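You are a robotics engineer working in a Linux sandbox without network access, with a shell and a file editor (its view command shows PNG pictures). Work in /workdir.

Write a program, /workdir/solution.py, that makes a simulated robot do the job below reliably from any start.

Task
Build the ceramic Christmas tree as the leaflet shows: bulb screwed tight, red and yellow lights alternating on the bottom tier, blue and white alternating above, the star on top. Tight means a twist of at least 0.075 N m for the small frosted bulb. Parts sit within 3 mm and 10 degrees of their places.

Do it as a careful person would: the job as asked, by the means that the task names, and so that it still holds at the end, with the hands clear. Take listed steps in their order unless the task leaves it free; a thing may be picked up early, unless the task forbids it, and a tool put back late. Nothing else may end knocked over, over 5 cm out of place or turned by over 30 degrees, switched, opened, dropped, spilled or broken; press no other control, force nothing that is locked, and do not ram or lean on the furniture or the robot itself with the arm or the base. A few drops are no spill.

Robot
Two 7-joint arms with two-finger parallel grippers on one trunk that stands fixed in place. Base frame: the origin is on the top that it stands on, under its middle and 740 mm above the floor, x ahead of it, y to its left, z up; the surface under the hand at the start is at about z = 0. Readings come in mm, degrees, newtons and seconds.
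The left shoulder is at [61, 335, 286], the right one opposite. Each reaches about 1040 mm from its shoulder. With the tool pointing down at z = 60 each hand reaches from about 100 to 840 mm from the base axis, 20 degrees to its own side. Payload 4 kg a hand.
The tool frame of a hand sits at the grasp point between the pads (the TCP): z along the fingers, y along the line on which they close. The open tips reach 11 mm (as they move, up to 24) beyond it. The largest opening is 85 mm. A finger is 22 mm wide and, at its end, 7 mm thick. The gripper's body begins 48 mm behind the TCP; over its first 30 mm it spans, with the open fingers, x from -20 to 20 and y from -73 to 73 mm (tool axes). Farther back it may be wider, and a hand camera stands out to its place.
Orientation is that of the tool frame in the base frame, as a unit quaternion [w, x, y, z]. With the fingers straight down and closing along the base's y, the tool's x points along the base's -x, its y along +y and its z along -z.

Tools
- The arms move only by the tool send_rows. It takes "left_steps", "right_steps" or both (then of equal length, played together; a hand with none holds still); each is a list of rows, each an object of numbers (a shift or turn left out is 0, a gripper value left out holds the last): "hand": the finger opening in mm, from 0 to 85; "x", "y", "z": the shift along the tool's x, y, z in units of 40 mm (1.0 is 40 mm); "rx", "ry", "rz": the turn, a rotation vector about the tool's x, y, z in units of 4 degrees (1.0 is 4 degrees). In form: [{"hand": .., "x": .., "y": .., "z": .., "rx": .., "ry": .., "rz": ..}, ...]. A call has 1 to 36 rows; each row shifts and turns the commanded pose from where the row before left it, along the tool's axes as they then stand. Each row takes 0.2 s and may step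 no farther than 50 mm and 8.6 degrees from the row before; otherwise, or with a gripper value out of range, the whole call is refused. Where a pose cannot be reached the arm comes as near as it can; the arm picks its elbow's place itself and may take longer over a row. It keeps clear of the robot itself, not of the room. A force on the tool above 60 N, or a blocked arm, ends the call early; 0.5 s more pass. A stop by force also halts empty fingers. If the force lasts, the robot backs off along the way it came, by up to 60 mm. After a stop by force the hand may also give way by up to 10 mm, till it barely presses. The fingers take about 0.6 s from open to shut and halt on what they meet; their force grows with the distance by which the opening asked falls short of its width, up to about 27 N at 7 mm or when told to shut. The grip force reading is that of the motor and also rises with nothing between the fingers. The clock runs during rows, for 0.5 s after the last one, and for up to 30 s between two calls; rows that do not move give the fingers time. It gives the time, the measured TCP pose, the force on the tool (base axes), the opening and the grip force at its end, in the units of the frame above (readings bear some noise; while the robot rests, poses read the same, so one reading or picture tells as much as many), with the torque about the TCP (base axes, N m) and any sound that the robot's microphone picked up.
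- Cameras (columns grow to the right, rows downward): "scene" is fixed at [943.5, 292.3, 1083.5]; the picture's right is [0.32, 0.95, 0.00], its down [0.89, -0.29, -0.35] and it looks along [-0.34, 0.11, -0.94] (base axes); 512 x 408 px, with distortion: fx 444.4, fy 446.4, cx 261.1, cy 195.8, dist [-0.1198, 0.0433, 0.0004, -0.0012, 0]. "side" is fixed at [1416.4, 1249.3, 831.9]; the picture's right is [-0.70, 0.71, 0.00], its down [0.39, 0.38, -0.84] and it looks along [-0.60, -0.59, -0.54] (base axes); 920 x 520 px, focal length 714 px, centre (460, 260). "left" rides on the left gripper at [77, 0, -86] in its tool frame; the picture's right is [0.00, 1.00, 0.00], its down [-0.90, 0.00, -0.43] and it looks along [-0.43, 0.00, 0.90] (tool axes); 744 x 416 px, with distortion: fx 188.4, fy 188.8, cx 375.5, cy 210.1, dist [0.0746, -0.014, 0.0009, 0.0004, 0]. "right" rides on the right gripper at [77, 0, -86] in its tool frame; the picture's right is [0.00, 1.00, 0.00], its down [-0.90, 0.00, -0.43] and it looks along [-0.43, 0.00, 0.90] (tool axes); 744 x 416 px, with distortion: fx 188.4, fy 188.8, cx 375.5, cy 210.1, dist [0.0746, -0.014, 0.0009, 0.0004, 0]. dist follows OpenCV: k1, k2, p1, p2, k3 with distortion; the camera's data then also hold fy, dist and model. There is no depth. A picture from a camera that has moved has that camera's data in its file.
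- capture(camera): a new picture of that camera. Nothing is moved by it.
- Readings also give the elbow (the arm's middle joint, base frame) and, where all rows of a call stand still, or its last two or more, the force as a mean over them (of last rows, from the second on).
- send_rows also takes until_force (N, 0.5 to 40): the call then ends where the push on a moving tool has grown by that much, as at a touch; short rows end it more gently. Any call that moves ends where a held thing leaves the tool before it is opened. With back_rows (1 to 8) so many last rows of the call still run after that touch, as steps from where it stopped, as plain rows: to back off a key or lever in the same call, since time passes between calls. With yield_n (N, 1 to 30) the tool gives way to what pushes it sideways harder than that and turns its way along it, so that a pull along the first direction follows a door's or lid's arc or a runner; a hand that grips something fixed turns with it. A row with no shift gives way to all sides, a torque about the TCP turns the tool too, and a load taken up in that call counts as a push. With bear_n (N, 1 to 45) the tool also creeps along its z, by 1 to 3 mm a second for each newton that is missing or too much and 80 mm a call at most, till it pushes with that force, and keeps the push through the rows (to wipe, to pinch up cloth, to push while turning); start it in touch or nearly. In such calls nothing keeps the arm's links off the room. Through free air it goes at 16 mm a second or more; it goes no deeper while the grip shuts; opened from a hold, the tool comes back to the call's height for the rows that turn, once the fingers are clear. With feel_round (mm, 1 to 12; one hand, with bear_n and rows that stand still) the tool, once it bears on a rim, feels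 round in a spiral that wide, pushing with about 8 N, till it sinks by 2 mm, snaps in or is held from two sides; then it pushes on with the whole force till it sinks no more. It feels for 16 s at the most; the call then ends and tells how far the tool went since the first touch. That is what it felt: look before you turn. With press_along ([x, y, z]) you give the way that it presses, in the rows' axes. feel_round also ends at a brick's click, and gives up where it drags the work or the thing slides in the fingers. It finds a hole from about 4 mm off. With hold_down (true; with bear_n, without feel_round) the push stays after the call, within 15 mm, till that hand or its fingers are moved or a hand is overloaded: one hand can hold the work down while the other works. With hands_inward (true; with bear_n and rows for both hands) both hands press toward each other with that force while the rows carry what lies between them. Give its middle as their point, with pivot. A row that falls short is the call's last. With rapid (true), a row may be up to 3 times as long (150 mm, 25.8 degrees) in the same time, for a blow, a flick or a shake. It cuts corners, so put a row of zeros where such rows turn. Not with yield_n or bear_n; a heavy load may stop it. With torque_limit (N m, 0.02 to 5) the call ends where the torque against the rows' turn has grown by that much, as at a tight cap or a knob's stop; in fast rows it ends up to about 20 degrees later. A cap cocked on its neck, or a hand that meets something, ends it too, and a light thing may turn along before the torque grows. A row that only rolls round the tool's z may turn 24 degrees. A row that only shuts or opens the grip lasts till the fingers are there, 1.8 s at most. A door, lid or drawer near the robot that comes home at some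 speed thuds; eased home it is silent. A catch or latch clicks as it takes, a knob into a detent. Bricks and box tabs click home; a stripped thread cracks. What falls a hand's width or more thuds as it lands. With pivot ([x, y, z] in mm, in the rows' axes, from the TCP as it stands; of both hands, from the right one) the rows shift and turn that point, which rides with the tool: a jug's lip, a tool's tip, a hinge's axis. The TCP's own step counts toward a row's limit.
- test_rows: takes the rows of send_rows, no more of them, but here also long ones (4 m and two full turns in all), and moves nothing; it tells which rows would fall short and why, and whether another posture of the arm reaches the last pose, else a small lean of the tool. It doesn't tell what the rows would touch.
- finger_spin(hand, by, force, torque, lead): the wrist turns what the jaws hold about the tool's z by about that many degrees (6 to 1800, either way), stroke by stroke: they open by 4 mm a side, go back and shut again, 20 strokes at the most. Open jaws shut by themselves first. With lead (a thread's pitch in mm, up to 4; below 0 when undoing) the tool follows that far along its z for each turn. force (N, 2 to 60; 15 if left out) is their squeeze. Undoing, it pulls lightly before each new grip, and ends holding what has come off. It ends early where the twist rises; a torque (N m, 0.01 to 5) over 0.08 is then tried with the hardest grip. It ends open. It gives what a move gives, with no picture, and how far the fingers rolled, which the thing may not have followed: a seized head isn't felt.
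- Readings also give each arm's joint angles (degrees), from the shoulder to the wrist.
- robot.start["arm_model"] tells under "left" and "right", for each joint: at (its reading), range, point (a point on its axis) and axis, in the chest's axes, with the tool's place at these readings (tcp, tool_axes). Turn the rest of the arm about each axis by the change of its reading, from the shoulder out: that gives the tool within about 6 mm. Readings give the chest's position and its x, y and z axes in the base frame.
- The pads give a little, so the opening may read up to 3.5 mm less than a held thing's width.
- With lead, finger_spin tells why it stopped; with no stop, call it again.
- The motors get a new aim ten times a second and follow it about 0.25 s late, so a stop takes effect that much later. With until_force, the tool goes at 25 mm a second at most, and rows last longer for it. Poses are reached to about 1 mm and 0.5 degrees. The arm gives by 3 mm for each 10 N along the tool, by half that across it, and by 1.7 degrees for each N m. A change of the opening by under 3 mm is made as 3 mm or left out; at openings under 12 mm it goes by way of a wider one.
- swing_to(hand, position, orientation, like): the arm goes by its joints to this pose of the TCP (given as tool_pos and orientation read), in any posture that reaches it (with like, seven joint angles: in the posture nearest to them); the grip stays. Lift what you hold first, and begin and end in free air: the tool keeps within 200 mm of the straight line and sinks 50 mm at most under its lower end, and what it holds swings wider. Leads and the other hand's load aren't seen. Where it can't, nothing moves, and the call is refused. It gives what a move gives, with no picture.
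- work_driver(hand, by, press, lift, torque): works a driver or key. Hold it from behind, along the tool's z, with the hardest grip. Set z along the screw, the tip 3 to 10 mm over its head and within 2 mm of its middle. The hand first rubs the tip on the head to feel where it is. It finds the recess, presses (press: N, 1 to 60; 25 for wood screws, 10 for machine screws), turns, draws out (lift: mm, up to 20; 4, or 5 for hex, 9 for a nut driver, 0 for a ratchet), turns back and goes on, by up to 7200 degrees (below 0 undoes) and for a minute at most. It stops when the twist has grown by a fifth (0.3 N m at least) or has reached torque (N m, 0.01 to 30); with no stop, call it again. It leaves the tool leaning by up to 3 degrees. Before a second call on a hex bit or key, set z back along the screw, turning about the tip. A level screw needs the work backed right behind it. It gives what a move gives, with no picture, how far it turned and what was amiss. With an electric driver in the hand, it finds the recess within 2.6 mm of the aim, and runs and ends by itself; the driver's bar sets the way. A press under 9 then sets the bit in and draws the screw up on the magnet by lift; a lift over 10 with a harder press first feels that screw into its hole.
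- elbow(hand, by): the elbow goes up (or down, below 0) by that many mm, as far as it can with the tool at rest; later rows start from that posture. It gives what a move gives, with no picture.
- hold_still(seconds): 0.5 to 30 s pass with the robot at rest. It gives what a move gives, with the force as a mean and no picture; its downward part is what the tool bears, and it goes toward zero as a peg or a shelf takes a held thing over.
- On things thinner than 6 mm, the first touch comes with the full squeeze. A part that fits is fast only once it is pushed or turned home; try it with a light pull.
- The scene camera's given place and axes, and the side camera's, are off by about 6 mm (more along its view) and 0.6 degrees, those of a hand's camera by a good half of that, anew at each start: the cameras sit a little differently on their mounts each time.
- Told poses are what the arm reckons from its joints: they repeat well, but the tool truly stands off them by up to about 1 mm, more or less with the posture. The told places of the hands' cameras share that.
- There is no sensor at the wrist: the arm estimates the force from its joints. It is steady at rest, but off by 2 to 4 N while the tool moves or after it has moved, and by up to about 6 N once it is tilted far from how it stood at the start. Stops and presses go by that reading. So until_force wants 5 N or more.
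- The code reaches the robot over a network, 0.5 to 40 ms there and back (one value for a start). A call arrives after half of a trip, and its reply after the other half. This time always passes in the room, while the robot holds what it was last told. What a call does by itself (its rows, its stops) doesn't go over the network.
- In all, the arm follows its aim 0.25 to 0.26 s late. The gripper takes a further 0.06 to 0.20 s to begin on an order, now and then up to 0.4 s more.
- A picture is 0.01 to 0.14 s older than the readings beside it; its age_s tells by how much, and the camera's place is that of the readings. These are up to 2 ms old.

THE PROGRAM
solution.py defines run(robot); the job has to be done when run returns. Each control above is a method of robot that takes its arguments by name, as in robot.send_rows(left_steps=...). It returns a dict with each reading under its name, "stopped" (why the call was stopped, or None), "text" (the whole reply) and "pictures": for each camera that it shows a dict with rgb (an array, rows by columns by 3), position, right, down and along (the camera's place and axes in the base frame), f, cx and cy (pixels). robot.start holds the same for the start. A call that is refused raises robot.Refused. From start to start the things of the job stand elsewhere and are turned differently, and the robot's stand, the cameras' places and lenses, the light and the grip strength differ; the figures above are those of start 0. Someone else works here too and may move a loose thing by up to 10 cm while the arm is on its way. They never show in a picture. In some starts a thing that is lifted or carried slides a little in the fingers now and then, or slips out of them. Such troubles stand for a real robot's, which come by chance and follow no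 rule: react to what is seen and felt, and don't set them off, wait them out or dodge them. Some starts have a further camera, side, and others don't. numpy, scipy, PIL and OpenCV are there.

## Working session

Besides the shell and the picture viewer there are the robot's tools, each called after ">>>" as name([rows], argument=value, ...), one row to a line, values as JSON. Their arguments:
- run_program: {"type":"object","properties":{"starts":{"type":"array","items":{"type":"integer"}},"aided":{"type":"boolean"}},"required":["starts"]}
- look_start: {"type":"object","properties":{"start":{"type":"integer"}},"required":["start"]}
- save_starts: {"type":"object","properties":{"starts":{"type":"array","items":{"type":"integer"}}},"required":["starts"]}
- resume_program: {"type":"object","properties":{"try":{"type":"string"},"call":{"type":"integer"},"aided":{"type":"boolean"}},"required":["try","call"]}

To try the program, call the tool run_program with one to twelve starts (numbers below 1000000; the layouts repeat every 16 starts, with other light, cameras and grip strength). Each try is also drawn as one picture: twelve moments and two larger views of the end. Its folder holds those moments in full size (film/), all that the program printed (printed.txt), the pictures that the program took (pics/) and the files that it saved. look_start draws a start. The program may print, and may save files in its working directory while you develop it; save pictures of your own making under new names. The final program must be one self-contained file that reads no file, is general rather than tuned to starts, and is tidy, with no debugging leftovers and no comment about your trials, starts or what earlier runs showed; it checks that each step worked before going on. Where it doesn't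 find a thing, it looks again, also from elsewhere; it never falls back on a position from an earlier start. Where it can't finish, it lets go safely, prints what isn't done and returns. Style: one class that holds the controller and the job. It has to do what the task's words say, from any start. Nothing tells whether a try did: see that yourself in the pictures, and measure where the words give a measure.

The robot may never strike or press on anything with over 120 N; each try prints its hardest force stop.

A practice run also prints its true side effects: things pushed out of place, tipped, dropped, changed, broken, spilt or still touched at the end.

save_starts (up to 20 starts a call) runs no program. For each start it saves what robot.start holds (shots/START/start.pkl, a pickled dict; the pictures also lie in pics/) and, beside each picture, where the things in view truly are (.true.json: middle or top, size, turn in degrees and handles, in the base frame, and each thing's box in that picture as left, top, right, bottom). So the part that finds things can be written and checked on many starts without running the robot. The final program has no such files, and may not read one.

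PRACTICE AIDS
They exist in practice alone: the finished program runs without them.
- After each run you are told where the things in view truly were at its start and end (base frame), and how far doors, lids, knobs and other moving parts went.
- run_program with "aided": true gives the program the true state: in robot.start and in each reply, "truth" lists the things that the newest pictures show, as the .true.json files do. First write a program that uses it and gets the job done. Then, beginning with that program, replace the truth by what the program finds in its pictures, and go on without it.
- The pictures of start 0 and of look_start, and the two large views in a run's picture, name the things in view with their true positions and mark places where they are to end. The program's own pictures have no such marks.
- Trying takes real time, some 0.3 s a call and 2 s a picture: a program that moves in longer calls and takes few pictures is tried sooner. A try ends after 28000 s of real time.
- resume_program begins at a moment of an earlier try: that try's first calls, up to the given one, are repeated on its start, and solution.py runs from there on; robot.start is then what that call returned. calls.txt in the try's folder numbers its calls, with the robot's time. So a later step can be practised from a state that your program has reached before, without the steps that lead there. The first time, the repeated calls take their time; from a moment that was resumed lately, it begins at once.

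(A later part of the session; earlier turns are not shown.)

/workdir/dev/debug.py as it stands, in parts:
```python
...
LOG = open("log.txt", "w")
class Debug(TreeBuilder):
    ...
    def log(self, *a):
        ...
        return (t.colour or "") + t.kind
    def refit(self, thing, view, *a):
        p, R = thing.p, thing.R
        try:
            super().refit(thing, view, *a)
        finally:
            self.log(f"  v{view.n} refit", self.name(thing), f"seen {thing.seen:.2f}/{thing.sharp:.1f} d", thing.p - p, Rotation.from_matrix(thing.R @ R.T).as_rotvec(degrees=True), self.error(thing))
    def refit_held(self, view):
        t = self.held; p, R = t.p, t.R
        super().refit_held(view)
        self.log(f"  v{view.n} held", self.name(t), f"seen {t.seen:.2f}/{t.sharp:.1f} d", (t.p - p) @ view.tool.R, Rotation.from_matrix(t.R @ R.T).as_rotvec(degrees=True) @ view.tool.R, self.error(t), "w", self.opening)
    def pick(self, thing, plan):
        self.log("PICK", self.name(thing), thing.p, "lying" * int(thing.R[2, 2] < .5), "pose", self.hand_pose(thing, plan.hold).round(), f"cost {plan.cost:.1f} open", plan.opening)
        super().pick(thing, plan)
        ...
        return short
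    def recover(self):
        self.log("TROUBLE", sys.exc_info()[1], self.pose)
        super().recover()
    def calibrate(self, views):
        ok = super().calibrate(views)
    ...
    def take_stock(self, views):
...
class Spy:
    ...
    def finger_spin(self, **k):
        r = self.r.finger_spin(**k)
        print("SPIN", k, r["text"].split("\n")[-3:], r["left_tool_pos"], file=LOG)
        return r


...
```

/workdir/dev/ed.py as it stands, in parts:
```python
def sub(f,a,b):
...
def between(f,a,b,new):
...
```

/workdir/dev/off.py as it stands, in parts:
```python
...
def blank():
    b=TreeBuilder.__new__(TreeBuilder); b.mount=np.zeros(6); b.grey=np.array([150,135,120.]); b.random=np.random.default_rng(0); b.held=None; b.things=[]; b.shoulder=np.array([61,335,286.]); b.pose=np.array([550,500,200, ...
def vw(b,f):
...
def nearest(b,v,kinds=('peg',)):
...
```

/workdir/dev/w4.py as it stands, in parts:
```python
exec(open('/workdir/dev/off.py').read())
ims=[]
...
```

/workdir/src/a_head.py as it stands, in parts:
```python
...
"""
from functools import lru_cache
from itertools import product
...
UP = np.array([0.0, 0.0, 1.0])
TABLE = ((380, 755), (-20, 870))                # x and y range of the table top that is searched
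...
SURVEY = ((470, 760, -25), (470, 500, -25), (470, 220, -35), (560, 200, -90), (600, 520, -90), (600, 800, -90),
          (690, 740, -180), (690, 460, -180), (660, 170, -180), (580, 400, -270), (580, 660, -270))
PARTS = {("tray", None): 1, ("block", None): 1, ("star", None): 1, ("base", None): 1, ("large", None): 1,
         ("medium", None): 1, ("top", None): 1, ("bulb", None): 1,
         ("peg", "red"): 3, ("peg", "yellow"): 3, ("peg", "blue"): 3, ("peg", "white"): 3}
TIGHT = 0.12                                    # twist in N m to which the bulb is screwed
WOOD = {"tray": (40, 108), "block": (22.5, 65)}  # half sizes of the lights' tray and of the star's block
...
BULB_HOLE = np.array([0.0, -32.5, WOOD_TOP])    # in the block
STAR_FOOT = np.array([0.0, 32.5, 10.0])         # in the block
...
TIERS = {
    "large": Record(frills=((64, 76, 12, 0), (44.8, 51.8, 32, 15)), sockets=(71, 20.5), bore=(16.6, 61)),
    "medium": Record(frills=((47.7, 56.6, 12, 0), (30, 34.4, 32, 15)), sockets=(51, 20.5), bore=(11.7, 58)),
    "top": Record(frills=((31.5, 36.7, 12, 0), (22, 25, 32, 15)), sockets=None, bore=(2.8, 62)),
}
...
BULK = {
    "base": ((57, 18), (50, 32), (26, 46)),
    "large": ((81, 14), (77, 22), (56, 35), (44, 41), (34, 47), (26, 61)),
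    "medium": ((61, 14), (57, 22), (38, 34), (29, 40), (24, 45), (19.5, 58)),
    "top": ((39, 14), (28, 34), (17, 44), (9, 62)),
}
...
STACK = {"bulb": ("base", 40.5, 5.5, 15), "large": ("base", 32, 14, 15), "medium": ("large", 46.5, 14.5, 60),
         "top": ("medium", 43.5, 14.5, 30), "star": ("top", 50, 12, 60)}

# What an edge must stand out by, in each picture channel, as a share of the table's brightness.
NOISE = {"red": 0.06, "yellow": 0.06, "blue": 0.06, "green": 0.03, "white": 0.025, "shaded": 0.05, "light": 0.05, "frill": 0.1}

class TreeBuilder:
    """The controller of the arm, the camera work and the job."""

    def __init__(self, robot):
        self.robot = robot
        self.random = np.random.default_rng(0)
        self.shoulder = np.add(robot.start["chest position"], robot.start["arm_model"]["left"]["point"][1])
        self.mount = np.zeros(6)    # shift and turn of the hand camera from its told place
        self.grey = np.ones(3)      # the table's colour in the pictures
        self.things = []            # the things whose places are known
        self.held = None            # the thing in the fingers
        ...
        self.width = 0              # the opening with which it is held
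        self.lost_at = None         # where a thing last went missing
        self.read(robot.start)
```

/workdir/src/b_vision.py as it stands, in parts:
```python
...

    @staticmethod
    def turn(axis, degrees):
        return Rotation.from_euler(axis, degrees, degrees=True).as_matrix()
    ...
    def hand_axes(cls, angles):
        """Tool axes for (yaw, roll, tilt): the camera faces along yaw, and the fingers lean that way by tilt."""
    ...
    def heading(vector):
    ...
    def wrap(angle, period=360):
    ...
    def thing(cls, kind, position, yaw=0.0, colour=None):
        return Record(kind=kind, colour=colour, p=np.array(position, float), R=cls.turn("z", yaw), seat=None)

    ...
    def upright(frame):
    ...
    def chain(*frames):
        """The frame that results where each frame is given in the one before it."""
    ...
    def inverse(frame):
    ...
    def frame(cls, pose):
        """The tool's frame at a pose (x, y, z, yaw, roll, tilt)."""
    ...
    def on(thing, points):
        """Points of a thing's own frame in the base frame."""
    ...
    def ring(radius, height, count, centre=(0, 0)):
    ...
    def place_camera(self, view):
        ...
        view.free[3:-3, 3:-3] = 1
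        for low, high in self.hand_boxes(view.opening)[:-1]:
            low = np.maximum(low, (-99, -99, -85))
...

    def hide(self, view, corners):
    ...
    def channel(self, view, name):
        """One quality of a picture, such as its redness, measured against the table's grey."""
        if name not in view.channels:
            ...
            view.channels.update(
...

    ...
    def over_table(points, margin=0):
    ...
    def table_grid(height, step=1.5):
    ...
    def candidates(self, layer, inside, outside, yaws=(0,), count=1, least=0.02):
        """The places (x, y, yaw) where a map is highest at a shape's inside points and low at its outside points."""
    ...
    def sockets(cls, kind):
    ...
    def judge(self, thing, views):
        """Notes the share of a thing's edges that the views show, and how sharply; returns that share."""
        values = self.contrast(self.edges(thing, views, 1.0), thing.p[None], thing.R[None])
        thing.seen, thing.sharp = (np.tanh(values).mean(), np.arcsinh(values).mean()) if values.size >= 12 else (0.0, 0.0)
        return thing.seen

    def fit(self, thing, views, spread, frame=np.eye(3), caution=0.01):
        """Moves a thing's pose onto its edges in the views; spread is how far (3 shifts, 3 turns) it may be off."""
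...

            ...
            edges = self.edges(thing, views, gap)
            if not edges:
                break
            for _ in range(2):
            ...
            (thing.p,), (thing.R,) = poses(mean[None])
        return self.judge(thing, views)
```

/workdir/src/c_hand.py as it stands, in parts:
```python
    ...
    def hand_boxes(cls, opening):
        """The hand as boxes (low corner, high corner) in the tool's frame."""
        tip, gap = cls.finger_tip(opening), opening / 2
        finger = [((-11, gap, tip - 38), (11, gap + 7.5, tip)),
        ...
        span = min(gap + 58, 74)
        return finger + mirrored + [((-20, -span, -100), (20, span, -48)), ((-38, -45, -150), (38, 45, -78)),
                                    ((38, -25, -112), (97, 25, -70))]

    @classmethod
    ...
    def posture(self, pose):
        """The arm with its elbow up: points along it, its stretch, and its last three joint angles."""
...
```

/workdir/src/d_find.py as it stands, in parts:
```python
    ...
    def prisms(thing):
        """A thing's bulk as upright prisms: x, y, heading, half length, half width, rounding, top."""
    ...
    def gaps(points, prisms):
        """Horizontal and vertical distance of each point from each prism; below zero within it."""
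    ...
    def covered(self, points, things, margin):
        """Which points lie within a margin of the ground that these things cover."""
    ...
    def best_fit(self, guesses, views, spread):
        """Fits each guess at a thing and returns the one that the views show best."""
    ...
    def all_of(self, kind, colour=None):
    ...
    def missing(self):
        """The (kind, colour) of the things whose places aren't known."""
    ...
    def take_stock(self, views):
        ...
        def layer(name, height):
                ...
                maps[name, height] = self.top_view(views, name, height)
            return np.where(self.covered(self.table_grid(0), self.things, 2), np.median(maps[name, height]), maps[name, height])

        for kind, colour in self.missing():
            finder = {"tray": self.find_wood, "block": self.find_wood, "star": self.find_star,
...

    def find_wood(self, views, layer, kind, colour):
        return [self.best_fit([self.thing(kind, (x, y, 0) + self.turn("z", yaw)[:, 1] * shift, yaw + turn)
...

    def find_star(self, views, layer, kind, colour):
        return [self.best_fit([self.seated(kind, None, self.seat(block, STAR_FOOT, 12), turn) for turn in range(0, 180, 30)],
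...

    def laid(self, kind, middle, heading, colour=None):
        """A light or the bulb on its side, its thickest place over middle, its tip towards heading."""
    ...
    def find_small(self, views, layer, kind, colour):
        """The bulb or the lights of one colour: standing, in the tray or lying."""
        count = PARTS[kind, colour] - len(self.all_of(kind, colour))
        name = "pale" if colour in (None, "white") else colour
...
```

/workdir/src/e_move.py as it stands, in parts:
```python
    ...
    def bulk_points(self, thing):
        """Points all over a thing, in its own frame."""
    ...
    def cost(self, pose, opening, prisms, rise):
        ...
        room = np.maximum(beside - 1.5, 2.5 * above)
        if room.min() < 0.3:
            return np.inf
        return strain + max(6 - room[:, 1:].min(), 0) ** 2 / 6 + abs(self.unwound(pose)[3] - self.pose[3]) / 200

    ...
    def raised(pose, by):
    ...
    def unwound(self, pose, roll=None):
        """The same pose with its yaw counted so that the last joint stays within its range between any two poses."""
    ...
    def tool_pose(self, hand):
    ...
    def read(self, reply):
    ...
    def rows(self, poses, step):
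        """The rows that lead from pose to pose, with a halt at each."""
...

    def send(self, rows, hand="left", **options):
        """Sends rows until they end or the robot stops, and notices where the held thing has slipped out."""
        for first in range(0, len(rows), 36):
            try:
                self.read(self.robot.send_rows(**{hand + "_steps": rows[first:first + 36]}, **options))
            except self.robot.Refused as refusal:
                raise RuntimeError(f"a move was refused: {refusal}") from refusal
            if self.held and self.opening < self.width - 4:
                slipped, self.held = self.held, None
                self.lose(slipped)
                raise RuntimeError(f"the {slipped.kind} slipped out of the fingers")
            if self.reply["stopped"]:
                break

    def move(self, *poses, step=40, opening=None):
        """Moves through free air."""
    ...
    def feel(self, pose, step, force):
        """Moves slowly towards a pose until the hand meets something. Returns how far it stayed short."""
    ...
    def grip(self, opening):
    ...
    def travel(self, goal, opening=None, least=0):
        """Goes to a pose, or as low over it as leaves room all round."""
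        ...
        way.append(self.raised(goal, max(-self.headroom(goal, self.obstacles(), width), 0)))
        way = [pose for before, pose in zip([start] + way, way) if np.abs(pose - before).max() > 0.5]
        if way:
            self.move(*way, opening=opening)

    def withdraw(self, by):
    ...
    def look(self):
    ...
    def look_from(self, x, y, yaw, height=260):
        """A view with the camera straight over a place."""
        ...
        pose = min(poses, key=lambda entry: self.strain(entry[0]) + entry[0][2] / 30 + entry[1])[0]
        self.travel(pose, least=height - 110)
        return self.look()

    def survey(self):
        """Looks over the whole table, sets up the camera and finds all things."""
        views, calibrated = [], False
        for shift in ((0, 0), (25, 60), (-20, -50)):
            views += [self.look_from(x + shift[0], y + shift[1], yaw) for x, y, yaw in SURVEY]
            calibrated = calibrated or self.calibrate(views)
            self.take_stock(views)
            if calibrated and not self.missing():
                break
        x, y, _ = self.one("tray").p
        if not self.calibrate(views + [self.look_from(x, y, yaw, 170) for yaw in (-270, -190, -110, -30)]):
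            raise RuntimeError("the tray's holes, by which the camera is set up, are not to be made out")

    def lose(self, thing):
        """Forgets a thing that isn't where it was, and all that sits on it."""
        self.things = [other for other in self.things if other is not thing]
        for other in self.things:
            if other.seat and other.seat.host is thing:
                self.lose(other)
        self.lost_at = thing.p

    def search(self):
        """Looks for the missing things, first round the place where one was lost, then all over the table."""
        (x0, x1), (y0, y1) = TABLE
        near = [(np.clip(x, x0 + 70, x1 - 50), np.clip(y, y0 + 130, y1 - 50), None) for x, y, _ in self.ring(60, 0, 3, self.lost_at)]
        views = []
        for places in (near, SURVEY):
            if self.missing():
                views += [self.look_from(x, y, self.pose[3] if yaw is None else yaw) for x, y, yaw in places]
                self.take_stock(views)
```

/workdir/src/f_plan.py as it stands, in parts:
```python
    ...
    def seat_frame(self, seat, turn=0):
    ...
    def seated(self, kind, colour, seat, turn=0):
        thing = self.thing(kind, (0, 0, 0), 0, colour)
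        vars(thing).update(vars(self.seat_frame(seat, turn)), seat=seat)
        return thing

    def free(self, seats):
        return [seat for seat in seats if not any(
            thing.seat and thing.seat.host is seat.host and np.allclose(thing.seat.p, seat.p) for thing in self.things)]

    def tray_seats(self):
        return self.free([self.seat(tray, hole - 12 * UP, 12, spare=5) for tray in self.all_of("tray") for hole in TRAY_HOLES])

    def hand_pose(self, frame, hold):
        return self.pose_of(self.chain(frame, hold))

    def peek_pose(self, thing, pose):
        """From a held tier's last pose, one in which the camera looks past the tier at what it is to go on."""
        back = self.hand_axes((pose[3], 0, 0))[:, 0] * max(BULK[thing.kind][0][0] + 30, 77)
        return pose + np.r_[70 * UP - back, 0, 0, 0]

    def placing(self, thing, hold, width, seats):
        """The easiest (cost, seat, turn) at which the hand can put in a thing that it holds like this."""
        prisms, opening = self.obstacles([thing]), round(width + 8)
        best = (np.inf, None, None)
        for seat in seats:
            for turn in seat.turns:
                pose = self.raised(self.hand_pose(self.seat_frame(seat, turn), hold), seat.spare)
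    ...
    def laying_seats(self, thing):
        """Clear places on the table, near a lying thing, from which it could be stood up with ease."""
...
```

```bash
cd /workdir && cp -r src dev/src_014 && cat > dev/e1.py <<'E'
exec(open('/workdir/dev/ed.py').read())
# ---- head
sub('a_head.py','from functools import lru_cache','from functools import lru_cache, partial')
sub('a_head.py','''TIGHT = 0.12  ''','''LIGHTS = {"large": ("yellow", "red"), "medium": ("white", "blue")}  # white goes over yellow, blue over red
TIGHT = 0.12  ''')
between('a_head.py','# What an edge must','class TreeBuilder','''# The qualities of a picture that are looked at, from its red, green and blue as shares of the table's.
CHANNELS = {
    "red": lambda r, g, b: r - np.maximum(2 * g - b, b),
    "yellow": lambda r, g, b: np.minimum(r, g) - b,
    "blue": lambda r, g, b: b - np.maximum(r, g),
    "green": lambda r, g, b: g - np.maximum(r, b),
    "white": lambda r, g, b: (np.minimum(r, g) + 2 * b) / 3,
    "light": lambda r, g, b: (r + g) / 2,
    "frill": lambda r, g, b: (r + b) / 2,
    "wood": lambda r, g, b: r - b,
    "shaded": lambda r, g, b: cv2.merge((r, g, b)),
}
# What an edge must stand out by in them.
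NOISE = {"red": 0.06, "yellow": 0.06, "blue": 0.06, "green": 0.03, "white": 0.025, "shaded": 0.05, "light": 0.05, "frill": 0.1}


''')
between('a_head.py','        self.lost_at = None','        self.read(robot.start)','''        self.origin = None          # the seat that it was taken from
        self.aim = None             # the pose at which the hand is to take or leave a thing
        self.barred = []            # such poses with which there was trouble
        self.lost_at = None         # where a thing last went missing
        self.adrift = False         # whether the tree, as far as it is built, has to be found anew
        self.wound = 0              # how far the bulb has been screwed in
        self.tight = False
        self.inspected = False
''')
sub('a_head.py','R=cls.turn("z", yaw), seat=None)','R=cls.turn("z", yaw), seat=None, level=position[2])')
# ---- vision
sub('b_vision.py','self.hand_boxes(view.opening)[:-1]','self.hand_boxes(view.opening)[:-3]')
sub('b_vision.py','''    @staticmethod
    def mounted(''','''    def without(self, view, things):
        """The view without the pixels that these things cover."""
        view = Record(**{**vars(view), "free": view.free.copy()})
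        for thing in filter(None, things):
            self.hide(view, self.on(thing, self.bulk_points(thing)))
        return view

    @staticmethod
    def mounted(''')
between('b_vision.py','        """One quality of a picture','    @staticmethod\n    def over_table','''        """One quality of a picture, such as its redness; "pale" is what is whiter than its surroundings."""
        if name not in view.channels and name == "pale":
            white = self.channel(view, "white")
            view.channels[name] = white - cv2.medianBlur(np.clip(white * 128, 0, 255).astype(np.uint8), 45) / np.float32(128)
        elif name not in view.channels:
            shares = cv2.GaussianBlur((view.picture["rgb"] / self.grey).astype(np.float32), (0, 0), 0.6)
            view.channels[name] = CHANNELS[name](*cv2.split(shares))
        return view.channels[name]

''')
sub('b_vision.py','''        """Notes the share of a thing's edges that the views show, and how sharply; returns that share."""''','''        """Notes the share of a thing's edges that the views show (NaN where it is out of view), and how sharply."""''')
sub('b_vision.py','if values.size >= 12 else (0.0, 0.0)\n        return thing.seen\n','if values.size >= 12 else (np.nan, 0)\n')
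sub('b_vision.py','''            if not edges:
                break''','''            if sum(len(points) for _, _, points, _ in edges) < 12:
                break''')
sub('b_vision.py','        return self.judge(thing, views)','        self.judge(thing, views)')
# ---- hand
sub('c_hand.py','''((-38, -45, -150), (38, 45, -78)),
                                    ((38, -25, -112), (97, 25, -70))]''','''((-38, -45, -150), (38, 45, -78)),
                                    ((38, -25, -112), (98, 25, -72)), ((0, -48, -163), (86, 48, -134)),
                                    ((-56, -19, -118), (-33, 19, -78))]''')
sub('c_hand.py','''in the tool's frame."""
        tip, gap''','''in the tool's frame; the last three are out of the camera's sight."""
        tip, gap''')
# ---- find
between('d_find.py','        for kind, colour in self.missing():','    def find_wood','''        if self.adrift:
            self.find_tree(views, layer)
        for kind, colour in self.missing():
            finder = self.find_wood if kind in WOOD else self.find_ceramic if kind in BULK else self.find_small
            found = self.find_seated(views, kind, colour) + finder(views, layer, kind, colour)
            for thing in sorted(found, key=lambda thing: -thing.sharp):
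                middle = self.on(thing, UP * 20)
                room = self.free([thing.seat]) if thing.seat else self.over_table(middle) and not self.covered(middle, self.standing(thing), 4)
                if (kind, colour) in self.missing() and thing.seen > 0.5 and room:
                    self.things.append(thing)

    def standing(self, thing):
        """The known things that stand too low to have that thing under them."""
        return [other for other in self.things if other is not self.held and other.p[2] < self.prisms(thing)[0][6]]

''')
between('d_find.py','    def find_star','    def laid','''    def find_seated(self, views, kind, colour):
        """A thing in one of the places that are made for it."""
        seats = self.tray_seats() + self.socket_seats(colour) if kind == "peg" else self.stack_seats(kind) + self.block_seats(kind)
        turns = range(0, 180, 30) if kind == "star" else range(0, 60, 10) if kind in TIERS else (0,)
        spread = (1, 1, 0, 0, 0, {"star": 12, "peg": 0, "bulb": 0}.get(kind, 4))
        found = [self.best_fit([self.seated(kind, colour, seat, turn) for turn in turns], views, spread) for seat in seats]
        return [thing for thing in found if self.sits(thing)]

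    def find_ceramic(self, views, layer, kind, colour, level=0):
        """The base or a tier, standing at that height."""
        radius = BULK[kind][0][0]
        name, most = ("white", 1.6) if kind == "base" else ("green", 0.15)
        inside = np.vstack([self.ring(r, 0, int(2 * r)) for r in np.arange(2, 0.8 * radius, 2)])
        places = self.candidates(np.clip(layer(name, level + 28), 0, most), inside, self.ring(radius + 6, 0, 90), count=2)
        turn = 4 * (kind != "base")
        found = []
        for x, y, _ in places:
            best = self.thing(kind, (x, y, level))
            for spread, step in ((4, 10), (1.5, 15)):
                yaws = self.heading(best.R[:, 0]) + np.arange(0, 60 if turn else 1, step)
                best = self.best_fit([self.thing(kind, best.p, yaw) for yaw in yaws], views, (spread, spread, 0, 0, 0, turn))
            found.append(best)
        return found

    def find_tree(self, views, layer):
        """Finds the tree anew by its large tier, taking it to have turned as little as may be."""
        large = self.one("large")
        for found in self.find_ceramic(views, layer, "large", None, large.level):
            if self.adrift and found.seen > 0.35:
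                found.R = found.R @ self.turn("z", -60 * round(self.heading(large.R.T @ found.R[:, 0]) / 60))
                self.shift(self.root(large), self.chain(found, self.inverse(large)))
                self.adrift = False

''')
sub('d_find.py','''            return np.where(self.covered(self.table_grid(0), self.things, 2), np.median(maps[name, height]), maps[name, height])''',
'''            known = [thing for thing in self.things if not (self.adrift and self.root(thing).kind == "base") and thing.p[2] < height]
            return np.where(self.covered(self.table_grid(0), known, 2), np.median(maps[name, height]), maps[name, height])''')
sub('d_find.py','''        """The bulb or the lights of one colour: standing, in the tray or lying."""
''','''        """The bulb or the lights of one colour, standing or lying on the table."""
        if kind == "star":
            return []
''')
# ---- moving
sub('e_move.py','''        if room.min() < 0.3:
            return np.inf
        return strain + max(6 - room[:, 1:].min(), 0) ** 2 / 6 + abs(self.unwound(pose)[3] - self.pose[3]) / 200''',
'''        if room.min() < (-0.7 if self.held else 0.3):
            return np.inf
        troubles = sum(np.linalg.norm(pose[:3] - other[:3]) < 15 and np.abs(self.wrap(pose - other))[3:].max() < 12 for other in self.barred)
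        return strain + max(6 - room[:, 1:].min(), 0) ** 2 / 6 + abs(self.unwound(pose)[3] - self.pose[3]) / 200 + 2 * troubles''')
sub('e_move.py','''            try:
                self.read(self.robot.send_rows(**{hand + "_steps": rows[first:first + 36]}, **options))
            except self.robot.Refused as refusal:
                raise RuntimeError(f"a move was refused: {refusal}") from refusal
            if self.held and self.opening < self.width - 4:
                slipped, self.held = self.held, None
                self.lose(slipped)
                raise RuntimeError(f"the {slipped.kind} slipped out of the fingers")
            if self.reply["stopped"]:
                break
''','''            self.call(self.robot.send_rows, **{hand + "_steps": rows[first:first + 36]}, **options)
            if self.reply["stopped"]:
                break
''')
sub('e_move.py','''    def send(self, rows, hand="left", **options):
        """Sends rows until they end or the robot stops, and notices where the held thing has slipped out."""''','''    def call(self, control, **arguments):
        """Works one of the robot's controls, and notices where the held thing has slipped out."""
        try:
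            self.read(control(**arguments))
        except self.robot.Refused as refusal:
            raise RuntimeError(f"a move was refused: {refusal}") from refusal
        if self.held and self.opening < self.width - 4:
            slipped, self.held = self.held, None
            self.grip(self.width + 8)
            self.lose(slipped, "slipped out of the fingers")

    def send(self, rows, hand="left", **options):
        """Sends rows until they end or the robot stops."""''')
sub('e_move.py','''        way = [pose for before, pose in zip([start] + way, way) if np.abs(pose - before).max() > 0.5]
        if way:
            self.move(*way, opening=opening)
''','''        for before, pose in zip([start] + way, way):
            pieces = int(np.abs(pose - before)[4:].sum() / 25) + 1 if np.abs(pose - before).max() > 0.5 else 0
            for mark in np.linspace(before, pose, pieces + 1)[1:]:
                self.move(mark, opening=opening)
                self.lift_elbow()
        if opening and abs(self.opening - opening) > 3:
            self.grip(opening)

    def lift_elbow(self):
        """Left to itself the arm swings its elbow aside, and so down towards the leaflet."""
        if self.reply["left_elbow"][2] < 530 and abs(self.reply["left_joint angles"][2]) > 20:
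            self.call(self.robot.elbow, hand="left", by=250)
''')
between('e_move.py','        self.travel(pose, least=height - 110)',None,'''        self.travel(pose, least=height - 110)
        return self.without(self.look(), [self.held])

    def look_round(self):
        """Views of the whole table, each time from somewhat other places."""
        x, y = self.random.uniform(-1, 1, 2) * (20, 50) * bool(self.barred or self.things)
        return [self.look_from(x + place[0], y + place[1], place[2]) for place in SURVEY]

    def survey(self):
        """Looks over the whole table, sets up the camera and finds the things."""
        views = self.look_round()
        self.calibrate(views)
        self.take_stock(views)
        x, y, _ = self.one("tray").p
        self.surveyed = self.calibrate(views + [self.look_from(x, y, yaw, 170) for yaw in (-270, -190, -110, -30)])
        if not self.surveyed:
            self.things = []
            raise RuntimeError("the tray's holes, by which the camera is set up, are not to be made out")

    def lose(self, thing, why):
        """Gives up a thing's place as unknown, with all that sits on it. The tiers on the base are kept as one."""
        self.lost_at = thing.p
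        if thing.kind in TIERS and any(other.seat for other in self.all_of("large")) and len(self.load(thing)) > 1:
            self.adrift, self.inspected = True, False
        else:
            gone = self.load(thing)
            self.things = [other for other in self.things if not any(other is one for one in gone)]
        raise RuntimeError(f"the {thing.kind} {why}")

    def search(self):
        """Looks for the missing things, first round the place where one was lost, then all over the table."""
        (x0, x1), (y0, y1) = TABLE
        if (self.missing() or self.adrift) and self.lost_at is not None:
            places = np.clip(self.ring(60, 0, 3, self.lost_at)[:, :2], (x0 + 70, y0 + 130), (x1 - 50, y1 - 50))
            self.lost_at = None
            self.take_stock([self.look_from(x, y, self.pose[3]) for x, y in places])
        if self.missing() or self.adrift:
            self.take_stock(self.look_round())
''')
sub('e_move.py',"* bool(self.barred or self.things)","* (self.troubles > 0)")
sub('a_head.py','''        self.wound = 0 ''','''        self.troubles = 0           # how often something has gone wrong
        self.surveyed = False
        self.wound = 0 ''')
# ---- planning
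sub('f_plan.py','''        thing = self.thing(kind, (0, 0, 0), 0, colour)
        vars(thing).update(vars(self.seat_frame(seat, turn)), seat=seat)
        return thing
''','''        thing = self.thing(kind, (0, 0, 0), 0, colour)
        self.settle(thing, seat, turn)
        return thing

    def settle(self, thing, seat, turn):
        vars(thing).update(vars(self.seat_frame(seat, turn)), seat=seat if seat.host else None,
                           level=seat.p[2] + (seat.host.level if seat.host else 0))

    def sits(self, thing):
        """Whether a thing stands in the middle of its seat, and is turned as the leaflet asks."""
        local = self.chain(self.inverse(self.seat_frame(thing.seat)), thing)
        period = thing.seat.turns.step
        return np.hypot(*local.p[:2]) < 4 and abs(self.wrap(self.heading(local.R[:, 0]), period)) < 8

    def root(self, thing):
        return self.root(thing.seat.host) if thing.seat else thing

    def load(self, thing):
        """A thing and all that sits on it."""
        return [thing] + [one for other in self.things if other.seat and other.seat.host is thing for one in self.load(other)]

    def shift(self, thing, change):
        for one in self.load(thing):
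            vars(one).update(vars(self.chain(change, one)))
''')
sub('f_plan.py','''    def hand_pose(''','''    def block_seats(self, kind):
        foot = {"star": STAR_FOOT, "bulb": BULB_HOLE - 12 * UP}.get(kind)
        return [self.seat(block, foot, 12) for block in self.all_of("block") if foot is not None]

    def stack_seats(self, kind):
        host, height, depth, period = STACK.get(kind, (None,) * 4)
        return [self.seat(under, height * UP, depth, period) for under in self.all_of(host) if self.root(under).kind == "base"]

    def socket_seats(self, colour):
        """The free sockets for a colour: every other one of its tier, counted from the same line on both tiers."""
        kind = next(kind for kind, colours in LIGHTS.items() if colour in colours)
        seats = []
        for tier in self.on_tree(kind):
            first = LIGHTS[kind].index(colour) + round(self.heading(self.one("large").R.T @ tier.R[:, 0]) / 60)
            seats += [self.seat(tier, socket * (1, 1, 0) + 10 * UP, 11.5) for socket in self.sockets(kind)[first % 2::2]]
        return self.free(seats)

    def on_tree(self, kind, colour=None):
        return [thing for thing in self.all_of(kind, colour) if thing.seat and self.root(thing).kind == "base"]

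    def hand_pose(''')
E
python3 dev/e1.py && cat > src/g_hand.py <<'E'

    # ------------------------------------------------------------------ taking and placing

    def refit(self, thing, view, whole=False):
        """Corrects a thing's pose from a view, with all on it or, if whole, all joined to it; or gives it up as lost."""
        view = self.without(view, [self.held] + self.load(thing)[1:])
        round_ = thing.kind in ("base", "peg", "bulb") and self.upright(thing)
        for spread in (2, 5):
            fitted = Record(**vars(thing))
            if thing.kind in BULK:
                fitted.p = np.r_[thing.p[:2], thing.level]
            self.fit(fitted, [view], (spread, spread, thing.kind in BULK, 0, 0, 0 if round_ else 1.5 * spread))
            thing.seen, thing.sharp = fitted.seen, fitted.sharp
            if not fitted.seen < 0.5:
                self.shift(self.root(thing) if whole else thing, self.chain(fitted, self.inverse(thing)))
                return
        self.lose(thing, "isn't where it was")

    def refit_held(self, view):
        """Finds how the held thing sits in the fingers now. Returns by how many degrees it has turned in them."""
        held, before = self.held, Record(**vars(self.held))
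        spread = np.array((1.5, 0.5, 1.5, 1, 2, 3) if held.kind in TIERS else (0.7, 0.3, 1.5, 1, 3, 0))
        self.fit(held, [view], spread, view.tool.R, 0.03)
        for sway in range(-24, 25, 8) if held.seen < (0.65 if held.kind in TIERS else 0.85) else ():
            best = Record(**vars(held))
            pads = Record(p=self.on(view.tool, 16 * UP), R=view.tool.R)
            vars(held).update(vars(self.chain(pads, Record(p=np.zeros(3), R=self.turn("y", sway)), self.inverse(pads), before)))
            self.fit(held, [view], spread + (1.5, 0, 1.5, 0, 2, 0), view.tool.R, 0.03)
            if held.sharp < best.sharp + 0.05:
                vars(held).update(vars(best))
        self.hold = self.chain(self.inverse(held), view.tool)
        return np.degrees(Rotation.from_matrix(held.R @ before.R.T).magnitude())

    def reach(self, thing, hold, opening, landmark):
        """Brings the open fingers round a thing, after a close look at it or at what it stands in."""
        self.aim = self.hand_pose(thing, hold)
        self.travel(self.raised(self.aim, 55), opening)
        self.refit(landmark, self.look())
        pose = self.hand_pose(thing, hold)
        self.move(np.r_[pose[:2], self.pose[2], pose[3:]])
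        if self.feel(pose, 5, 8) > 3 and self.feel(pose, 2, 8) > 3:
            self.lose(thing, "is in the fingers' way, or something near it")

    def pick(self, thing, plan):
        self.inspected = False
        self.reach(thing, plan.hold, plan.opening, thing)
        self.grip(0)
        if abs(self.opening - plan.width) > 3:
            self.grip(plan.opening)
            self.lose(thing, "didn't come between the fingers")
        tool = self.frame(self.pose)
        across = tool.R[:, 1]
        thing.p = thing.p + across * (across @ (tool.p - self.on(thing, plan.along * UP)))
        self.origin = thing.seat or self.seat(None, thing.p, 0, 360, R=thing.R)
        self.held, self.hold, self.width, thing.seat = thing, self.chain(self.inverse(thing), tool), self.opening, None
        self.draw_out()
        self.move(self.raised(self.pose, 18), step=6)

    def draw_out(self):
        """Where the held thing reaches under the tree, draws it out from there."""
        for large in self.on_tree("large"):
            under = 4 - self.gaps(self.on(self.held, self.bulk_points(self.held)), self.prisms(large)[:1])[0].min()
            if under > 0 and self.held.p[2] < large.p[2] - 10:
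                away = (self.held.p - large.p) * (1, 1, 0)
                lifted = self.raised(self.pose, 2)
                self.move(lifted, lifted + np.r_[away * under / np.linalg.norm(away), 0, 0, 0], step=4)

    def over_seat(self, seat, turn, height, offset=(0, 0)):
        """The pose that holds the held thing at a height over its place in a seat."""
        return self.hand_pose(self.seat_frame(seat, turn), self.hold) + np.r_[offset, height, 0, 0, 0]

    def line_up(self, host):
        """Looks at the held thing and at what it is to go on. Returns the view, and how far the thing has turned."""
        view = self.look()
        turned = self.refit_held(view)
        if host:
            self.refit(host, view, whole=True)
        return view, turned

    def height_in(self, seat):
        return (self.held.p - self.seat_frame(seat).p)[2]

    def insert(self, seat, turn):
        """Lowers the held thing into a seat. Where it meets the rim, looks again and tries a little to the side."""
        tier = self.held.kind in TIERS
        force = 10 if tier else 6
        for offset in [(0, 0), (0, 0), *self.ring(1.5, 0, 5)[:, :2], *self.ring(3, 0, 8)[:, :2]]:
            self.feel(self.over_seat(seat, turn, seat.depth + 4, offset), 5, force)
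            self.feel(self.over_seat(seat, turn, seat.spare - 3, offset), 1.5, force)
            if seat.spare + 2.5 < self.height_in(seat) < seat.depth - 5:
                self.feel(self.over_seat(seat, turn, seat.spare - 3, offset), 1, force + 6)
            if self.height_in(seat) < max(seat.spare + 2.5, seat.depth - 7):
                return
            view, _ = self.line_up(None if tier else seat.host)
            if not tier:
                # A picture leaves open how far off a small thing is; that it stands on the rim settles it.
                sight = self.held.p - view.eye
                self.held.p = self.held.p + sight / sight[2] * np.clip(seat.depth - 0.3 - self.height_in(seat), -4, 4)
                self.hold = self.chain(self.inverse(self.held), self.frame(self.pose))
            self.move(self.raised(self.pose, 5), step=5)
        raise RuntimeError(f"the {self.held.kind} doesn't go into its place")

    def approach(self, seats):
        """Brings the held thing close over the easiest of these seats. Returns that seat and the turn, or None."""
        thing = self.held
        for _ in range(3):
            _, seat, turn = self.placing(thing, self.hold, self.width, seats)
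            if seat is None:
                return None
            self.aim = self.over_seat(seat, turn, 0)
            hidden = thing.kind in TIERS and seat.host
            if hidden:
                self.travel(self.peek_pose(thing, self.aim))
                self.line_up(seat.host)
            self.travel(self.over_seat(seat, turn, seat.depth + (25 if thing.kind == "star" else 12)))
            if self.line_up(None if hidden else seat.host)[1] < 5:
                break
        return seat, turn

    def place(self, seats):
        """Puts the held thing into one of the seats, and checks it there. Returns whether one could be reached."""
        thing, spot = self.held, self.approach(seats)
        if spot:
            self.insert(*spot)
            self.held = None
            self.grip(self.width + 8)
            self.settle(thing, *spot)
            self.withdraw(45)
            self.confirm(thing, self.look())
        return bool(spot)

    def confirm(self, thing, view):
        self.refit(thing, view)
        if thing.seat and not self.sits(thing):
            thing.seat = None
            raise RuntimeError(f"the {thing.kind} sits askew")
E
cat > src/h_job.py <<'E'

    # ------------------------------------------------------------------ the job

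    def loose_lights(self, colour=None):
        """The lights that aren't on the tree: lying ones first, then the nearest."""
        lights = [peg for peg in self.all_of("peg", colour) if not peg.seat or peg.seat.host.kind == "tray"]
        return sorted(lights, key=lambda peg: (self.upright(peg), peg.seat is not None, np.linalg.norm(peg.p - self.pose[:3])))

    def moves(self, things, goals):
        """The moves (thing, seats) that may get one of these things towards the goals, the most direct first."""
        for thing in things:
            yield thing, goals
        for thing in things:
            if thing.kind == "peg" and not thing.seat:
                yield thing, self.tray_seats()
        for thing in things:
            if not self.upright(thing):
                yield thing, self.laying_seats(thing)
        for thing, peg in product(things, self.loose_lights()):
            if not peg.seat and 0 < np.linalg.norm(peg.p - thing.p) < 80:
                yield peg, self.tray_seats()

    def bring(self, things, goals):
        """Makes the next move that gets one of these things towards one of the goals."""
        if not things or not goals:
            raise RuntimeError("a part is not to be seen")
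        seats = goals if any(thing is self.held for thing in things) else []
        if not self.held:
            plans = ((thing, seats, self.plan(thing, seats)) for thing, seats in self.moves(things, goals) if seats)
            thing, seats, plan = next((entry for entry in plans if entry[2]), (None,) * 3)
            if not plan:
                self.lose(things[0], "offers no grip")
            self.pick(thing, plan)
        if not self.place(seats):
            self.barred.append(self.aim)
            self.put_away()

    def put_away(self):
        """Parks the held thing in the tray, or puts it back."""
        thing = self.held
        if not (thing.kind == "peg" and self.place(self.tray_seats()) or self.place([self.origin])):
            raise RuntimeError(f"there is no place for the {thing.kind}")

    def stack(self, kind):
        """Sets a part on the one under it. Lights that the large tier would cover or hem in go to the tray first."""
        close = [peg for peg in self.loose_lights() if kind == "large" and not peg.seat
                 and np.linalg.norm((self.on(peg, 20 * UP) - self.one("base").p)[:2]) < (112 if self.upright(peg) else 140)]
        if close:
            self.bring(close, self.tray_seats())
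        else:
            self.bring(self.all_of(kind), self.stack_seats(kind))

    def set_light(self, colour):
        self.bring(self.loose_lights(colour), self.socket_seats(colour))

    def spin(self, degrees):
        """Turns the bulb. Returns whether the twist rose to the tight one, and after how many degrees."""
        self.call(self.robot.finger_spin, hand="left", by=degrees, torque=TIGHT, lead=np.copysign(2.5, degrees), force=20)
        rolled = abs(self.reply.get("fingers rolled", 0))
        self.wound += np.copysign(rolled, degrees)
        return "twist" in (self.reply["stopped"] or ""), rolled

    def screw_bulb(self):
        """Screws the bulb in until, well down its thread, it doesn't give to a second try."""
        if not self.on_tree("bulb"):
            self.wound = 0
            return self.stack("bulb")
        bulb = self.one("bulb")
        self.settle(bulb, bulb.seat, 0)
        hold = Record(p=(49 - min(self.wound / 144, 6)) * UP, R=self.hand_axes((0, 0, 0)))
        holds = [self.chain(self.thing(None, (0, 0, 0), turn), hold) for turn in range(0, 360, 10)]
        self.reach(bulb, min(holds, key=lambda hold: abs(self.posture(self.hand_pose(bulb, hold))[2][2])), 36, self.one("base"))
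        for _ in range(6):
            stiff, rolled = self.spin(1000)
            self.tight = stiff and rolled < 40 and self.wound > 540
            if self.tight or self.wound > 1900:
                break
            if stiff and self.wound <= 540:
                self.spin(-180)
        self.withdraw(45)
        if not self.tight:
            self.wound = min(self.wound, 720)
            self.lose(bulb, "doesn't get tight")

    def inspect(self):
        """Looks at the finished tree from all round, and ends high over it."""
        large = self.one("large")
        for x, y, _ in self.on(large, self.sockets("large")):
            view = self.look_from(x, y, self.pose[3])
            for peg in self.on_tree("peg"):
                if np.hypot(*(peg.p[:2] - (x, y))) < 35:
                    self.confirm(peg, view)
        self.confirm(self.one("star"), self.look_from(*self.on(self.one("star"), (0, 45, 0))[:2], self.pose[3], 360))
        self.inspected = True

    def open_steps(self):
        """What is still to do, in the leaflet's order, as (name, next move)."""
        if not self.surveyed:
            yield "finding the parts", self.survey
        if not self.tight:
            yield "screwing the bulb tight", self.screw_bulb
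        for kind in ("large", "medium", "top", "star"):
            if not self.on_tree(kind):
                yield f"setting on the {kind}" + " tier" * (kind in LIGHTS), partial(self.stack, kind)
            for colour in LIGHTS.get(kind, ()):
                if len(self.on_tree("peg", colour)) < PARTS["peg", colour]:
                    yield f"setting the {colour} lights", partial(self.set_light, colour)
        if not self.inspected:
            yield "checking the tree", self.inspect

    def get_ready(self):
        """Lifts both hands, and parks the right one."""
        for hand in ("left", "right"):
            pose = self.tool_pose(hand)
            way = [pose, self.raised(pose, max(340 - pose[2], 1))] + [np.r_[400, -250, 340, 0, 0, 0]] * (hand == "right")
            self.send(self.rows(way, 40), hand)
        self.move(np.r_[540, 720, 340, -20, 0, 0])

    def recover(self):
        """After trouble: gets the hand clear, and looks for what is missing."""
        if self.aim is not None:
            self.barred.append(self.aim)
        self.aim = None
        if self.pose[2] < 200:
            self.withdraw(30)
        if self.surveyed:
            self.search()

    def let_go(self):
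        """Sets down what the hand holds, at worst right where it is, and lifts the hand."""
        if self.held and not self.attempt(self.put_away) and self.held:
            self.attempt(partial(self.feel, self.raised(self.pose, -self.held.p[2] - 3), 3, 6))
            self.held = None
            self.attempt(partial(self.grip, min(self.width + 14, 85)))
        self.attempt(partial(self.withdraw, 60))

    def attempt(self, action):
        """Returns whether an action went through without trouble."""
        try:
            action()
        except RuntimeError as trouble:
            print(f"Trouble: {trouble}.")
            self.troubles += 1
            return False
        return True

    def build(self):
        """Works through the open steps, until there are none or the troubles have no end."""
        self.attempt(self.get_ready)
        failures = 0
        for _ in range(120):
            steps = list(self.open_steps())
            if not steps:
                print("The tree is built.")
                return
            failures = 0 if self.attempt(steps[0][1]) else failures + 1
            if failures > 7 or self.troubles > 30:
                break
            if failures:
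                self.attempt(self.recover)
        self.let_go()
        print("Not done:", ", ".join(name for name, _ in self.open_steps()) + ".")
E
python3 - <<'E'
import re
f='/workdir/dev/debug.py'; s=open(f).read()
s=s.replace('''    def refit(self, thing, view, *a):
        p, R = thing.p, thing.R
        try:
            super().refit(thing, view, *a)''','''    def refit(self, thing, view, *a, **k):
        p, R = thing.p, thing.R
        try:
            super().refit(thing, view, *a, **k)''')
s=s.replace('''        super().refit_held(view)
''','''        turned = super().refit_held(view)
''').replace('''"w", self.opening)
''','''"w", self.opening)
        return turned
''')
s=s.replace('''    def recover(self):
        self.log("TROUBLE", sys.exc_info()[1], self.pose)
        super().recover()
''','''    def attempt(self, action):
        def logged():
            try:
                action()
            except RuntimeError as e:
                self.log("TROUBLE", e, self.pose, "j", np.round(self.reply["left_joint angles"]))
                raise
        return super().attempt(logged)
    def lift_elbow(self):
        z, n = self.reply["left_elbow"][2], self.calls
        super().lift_elbow()
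        if self.calls > n and z < 440: self.log("    elbow", z, self.reply["left_elbow"][2], self.pose.round())
''')
s=s.replace('''r["text"].split("\\n")[-3:], r["left_tool_pos"], file=LOG)''','''r["stopped"], r.get("fingers rolled"), r["left_tool_pos"], r["left_gripper_width"], file=LOG, flush=True)''')
open(f,'w').write(s)
f='/workdir/dev/off.py'; s=open(f).read()
s=s.replace("b.opening=85; return b","b.opening=85; b.barred=[]; b.adrift=False; b.troubles=0; return b")
open(f,'w').write(s)
E
dev/mk.sh; cat dev/t2.py
```

```text
1357 solution.py
from off import *
import json
def true_things(s):
    T={}
    for f in glob.glob(f'/workdir/shots/{s%16}/pics/*.true.json'):
        for t in json.load(open(f))['things']: T[tuple(t['centre'])]=t
    return list(T.values())
def scan(s,d=None):
    b=blank(); V=[vw(b,f) for f in sorted(glob.glob(f'{d or "data/%d"%s}/x_s*.pkl'))]
    t0=time.time(); okc=b.calibrate(V); t1=time.time()
    b.take_stock(V); F=b.things; t2=time.time()
    T=true_things(s)+truth(V); print(s,okc,'t',np.diff([t0,t1,t2]).round(1),b.missing(),end=' ')
    out=[]
    for f in F:
        if f.kind in BULK:
            t=[t for t in T if f.kind in t['name']][0]; e=f.p[:2]-t['centre'][:2]; ya=b.wrap(b.heading(f.R[:,0])-t['yaw'],30 if f.kind=='top' else 60)*(f.kind!="base")
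            if f.seen<.85 or np.abs(e).max()>2 or abs(ya)>2: out.append(f'{f.kind[:3]} {f.seen:.2f} ({e[0]:.1f},{e[1]:.1f},{ya:.1f})')
        elif f.kind=='peg':
            c=b.on(f,UP*18); t=min([t for t in T if f.colour+' peg' in t['name']],key=lambda t:np.linalg.norm(c-t['centre'])); e=c-t['centre']
            if f.seen<.85 or np.abs(e).max()>2 or f.R[2,2]<.5: out.append(f'{f.colour[0]}{"L"*int(f.R[2,2]<.5)} {f.seen:.2f}'+(f' {c.round()} ({e[0]:.1f},{e[1]:.1f},{e[2]:.0f})' if np.abs(e).max()>2 else ''))
        elif f.seen<.85: out.append(f'{f.kind} {f.seen:.2f}')
    print(' | '.join(out),flush=True)
    pickle.dump((b.mount,b.grey,F),open(f'data/found{s}.pkl','wb'))
    return b,V,F
if __name__=='__main__':
    for s in map(int,sys.argv[1:]): scan(s)Traceback (most recent call last):
  File "/workdir/dev/e1.py", line 32, in <module>
    sub('a_head.py','R=cls.turn("z", yaw), seat=None)','R=cls.turn("z", yaw), seat=None, level=position[2])')
    ~~~^^^^^^^^^^^^^^^^^^^^^^^^^^^^^^^^^^^^^^^^^^^^^^^^^^^^^^^^^^^^^^^^^^^^^^^^^^^^^^^^^^^^^^^^^^^^^^^^^^^^^^
  File "<string>", line 2, in sub
AssertionError: ('/workdir/src/a_head.py', 'R=cls.turn("z", yaw), seat=None)', 0)
```

```bash
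cd /workdir && ls -t /tmp/bash_jobs.$UID | head -3; d=$(ls -td /tmp/bash_jobs.$UID/* | sed -n 2p); ls $d; grep -l "def draw_out" /tmp/bash_jobs.$UID/*/* 2>/dev/null
```

```text
627ac6d1c610
46070bd87020
pid
rc
stderr
stdout
waiter
```

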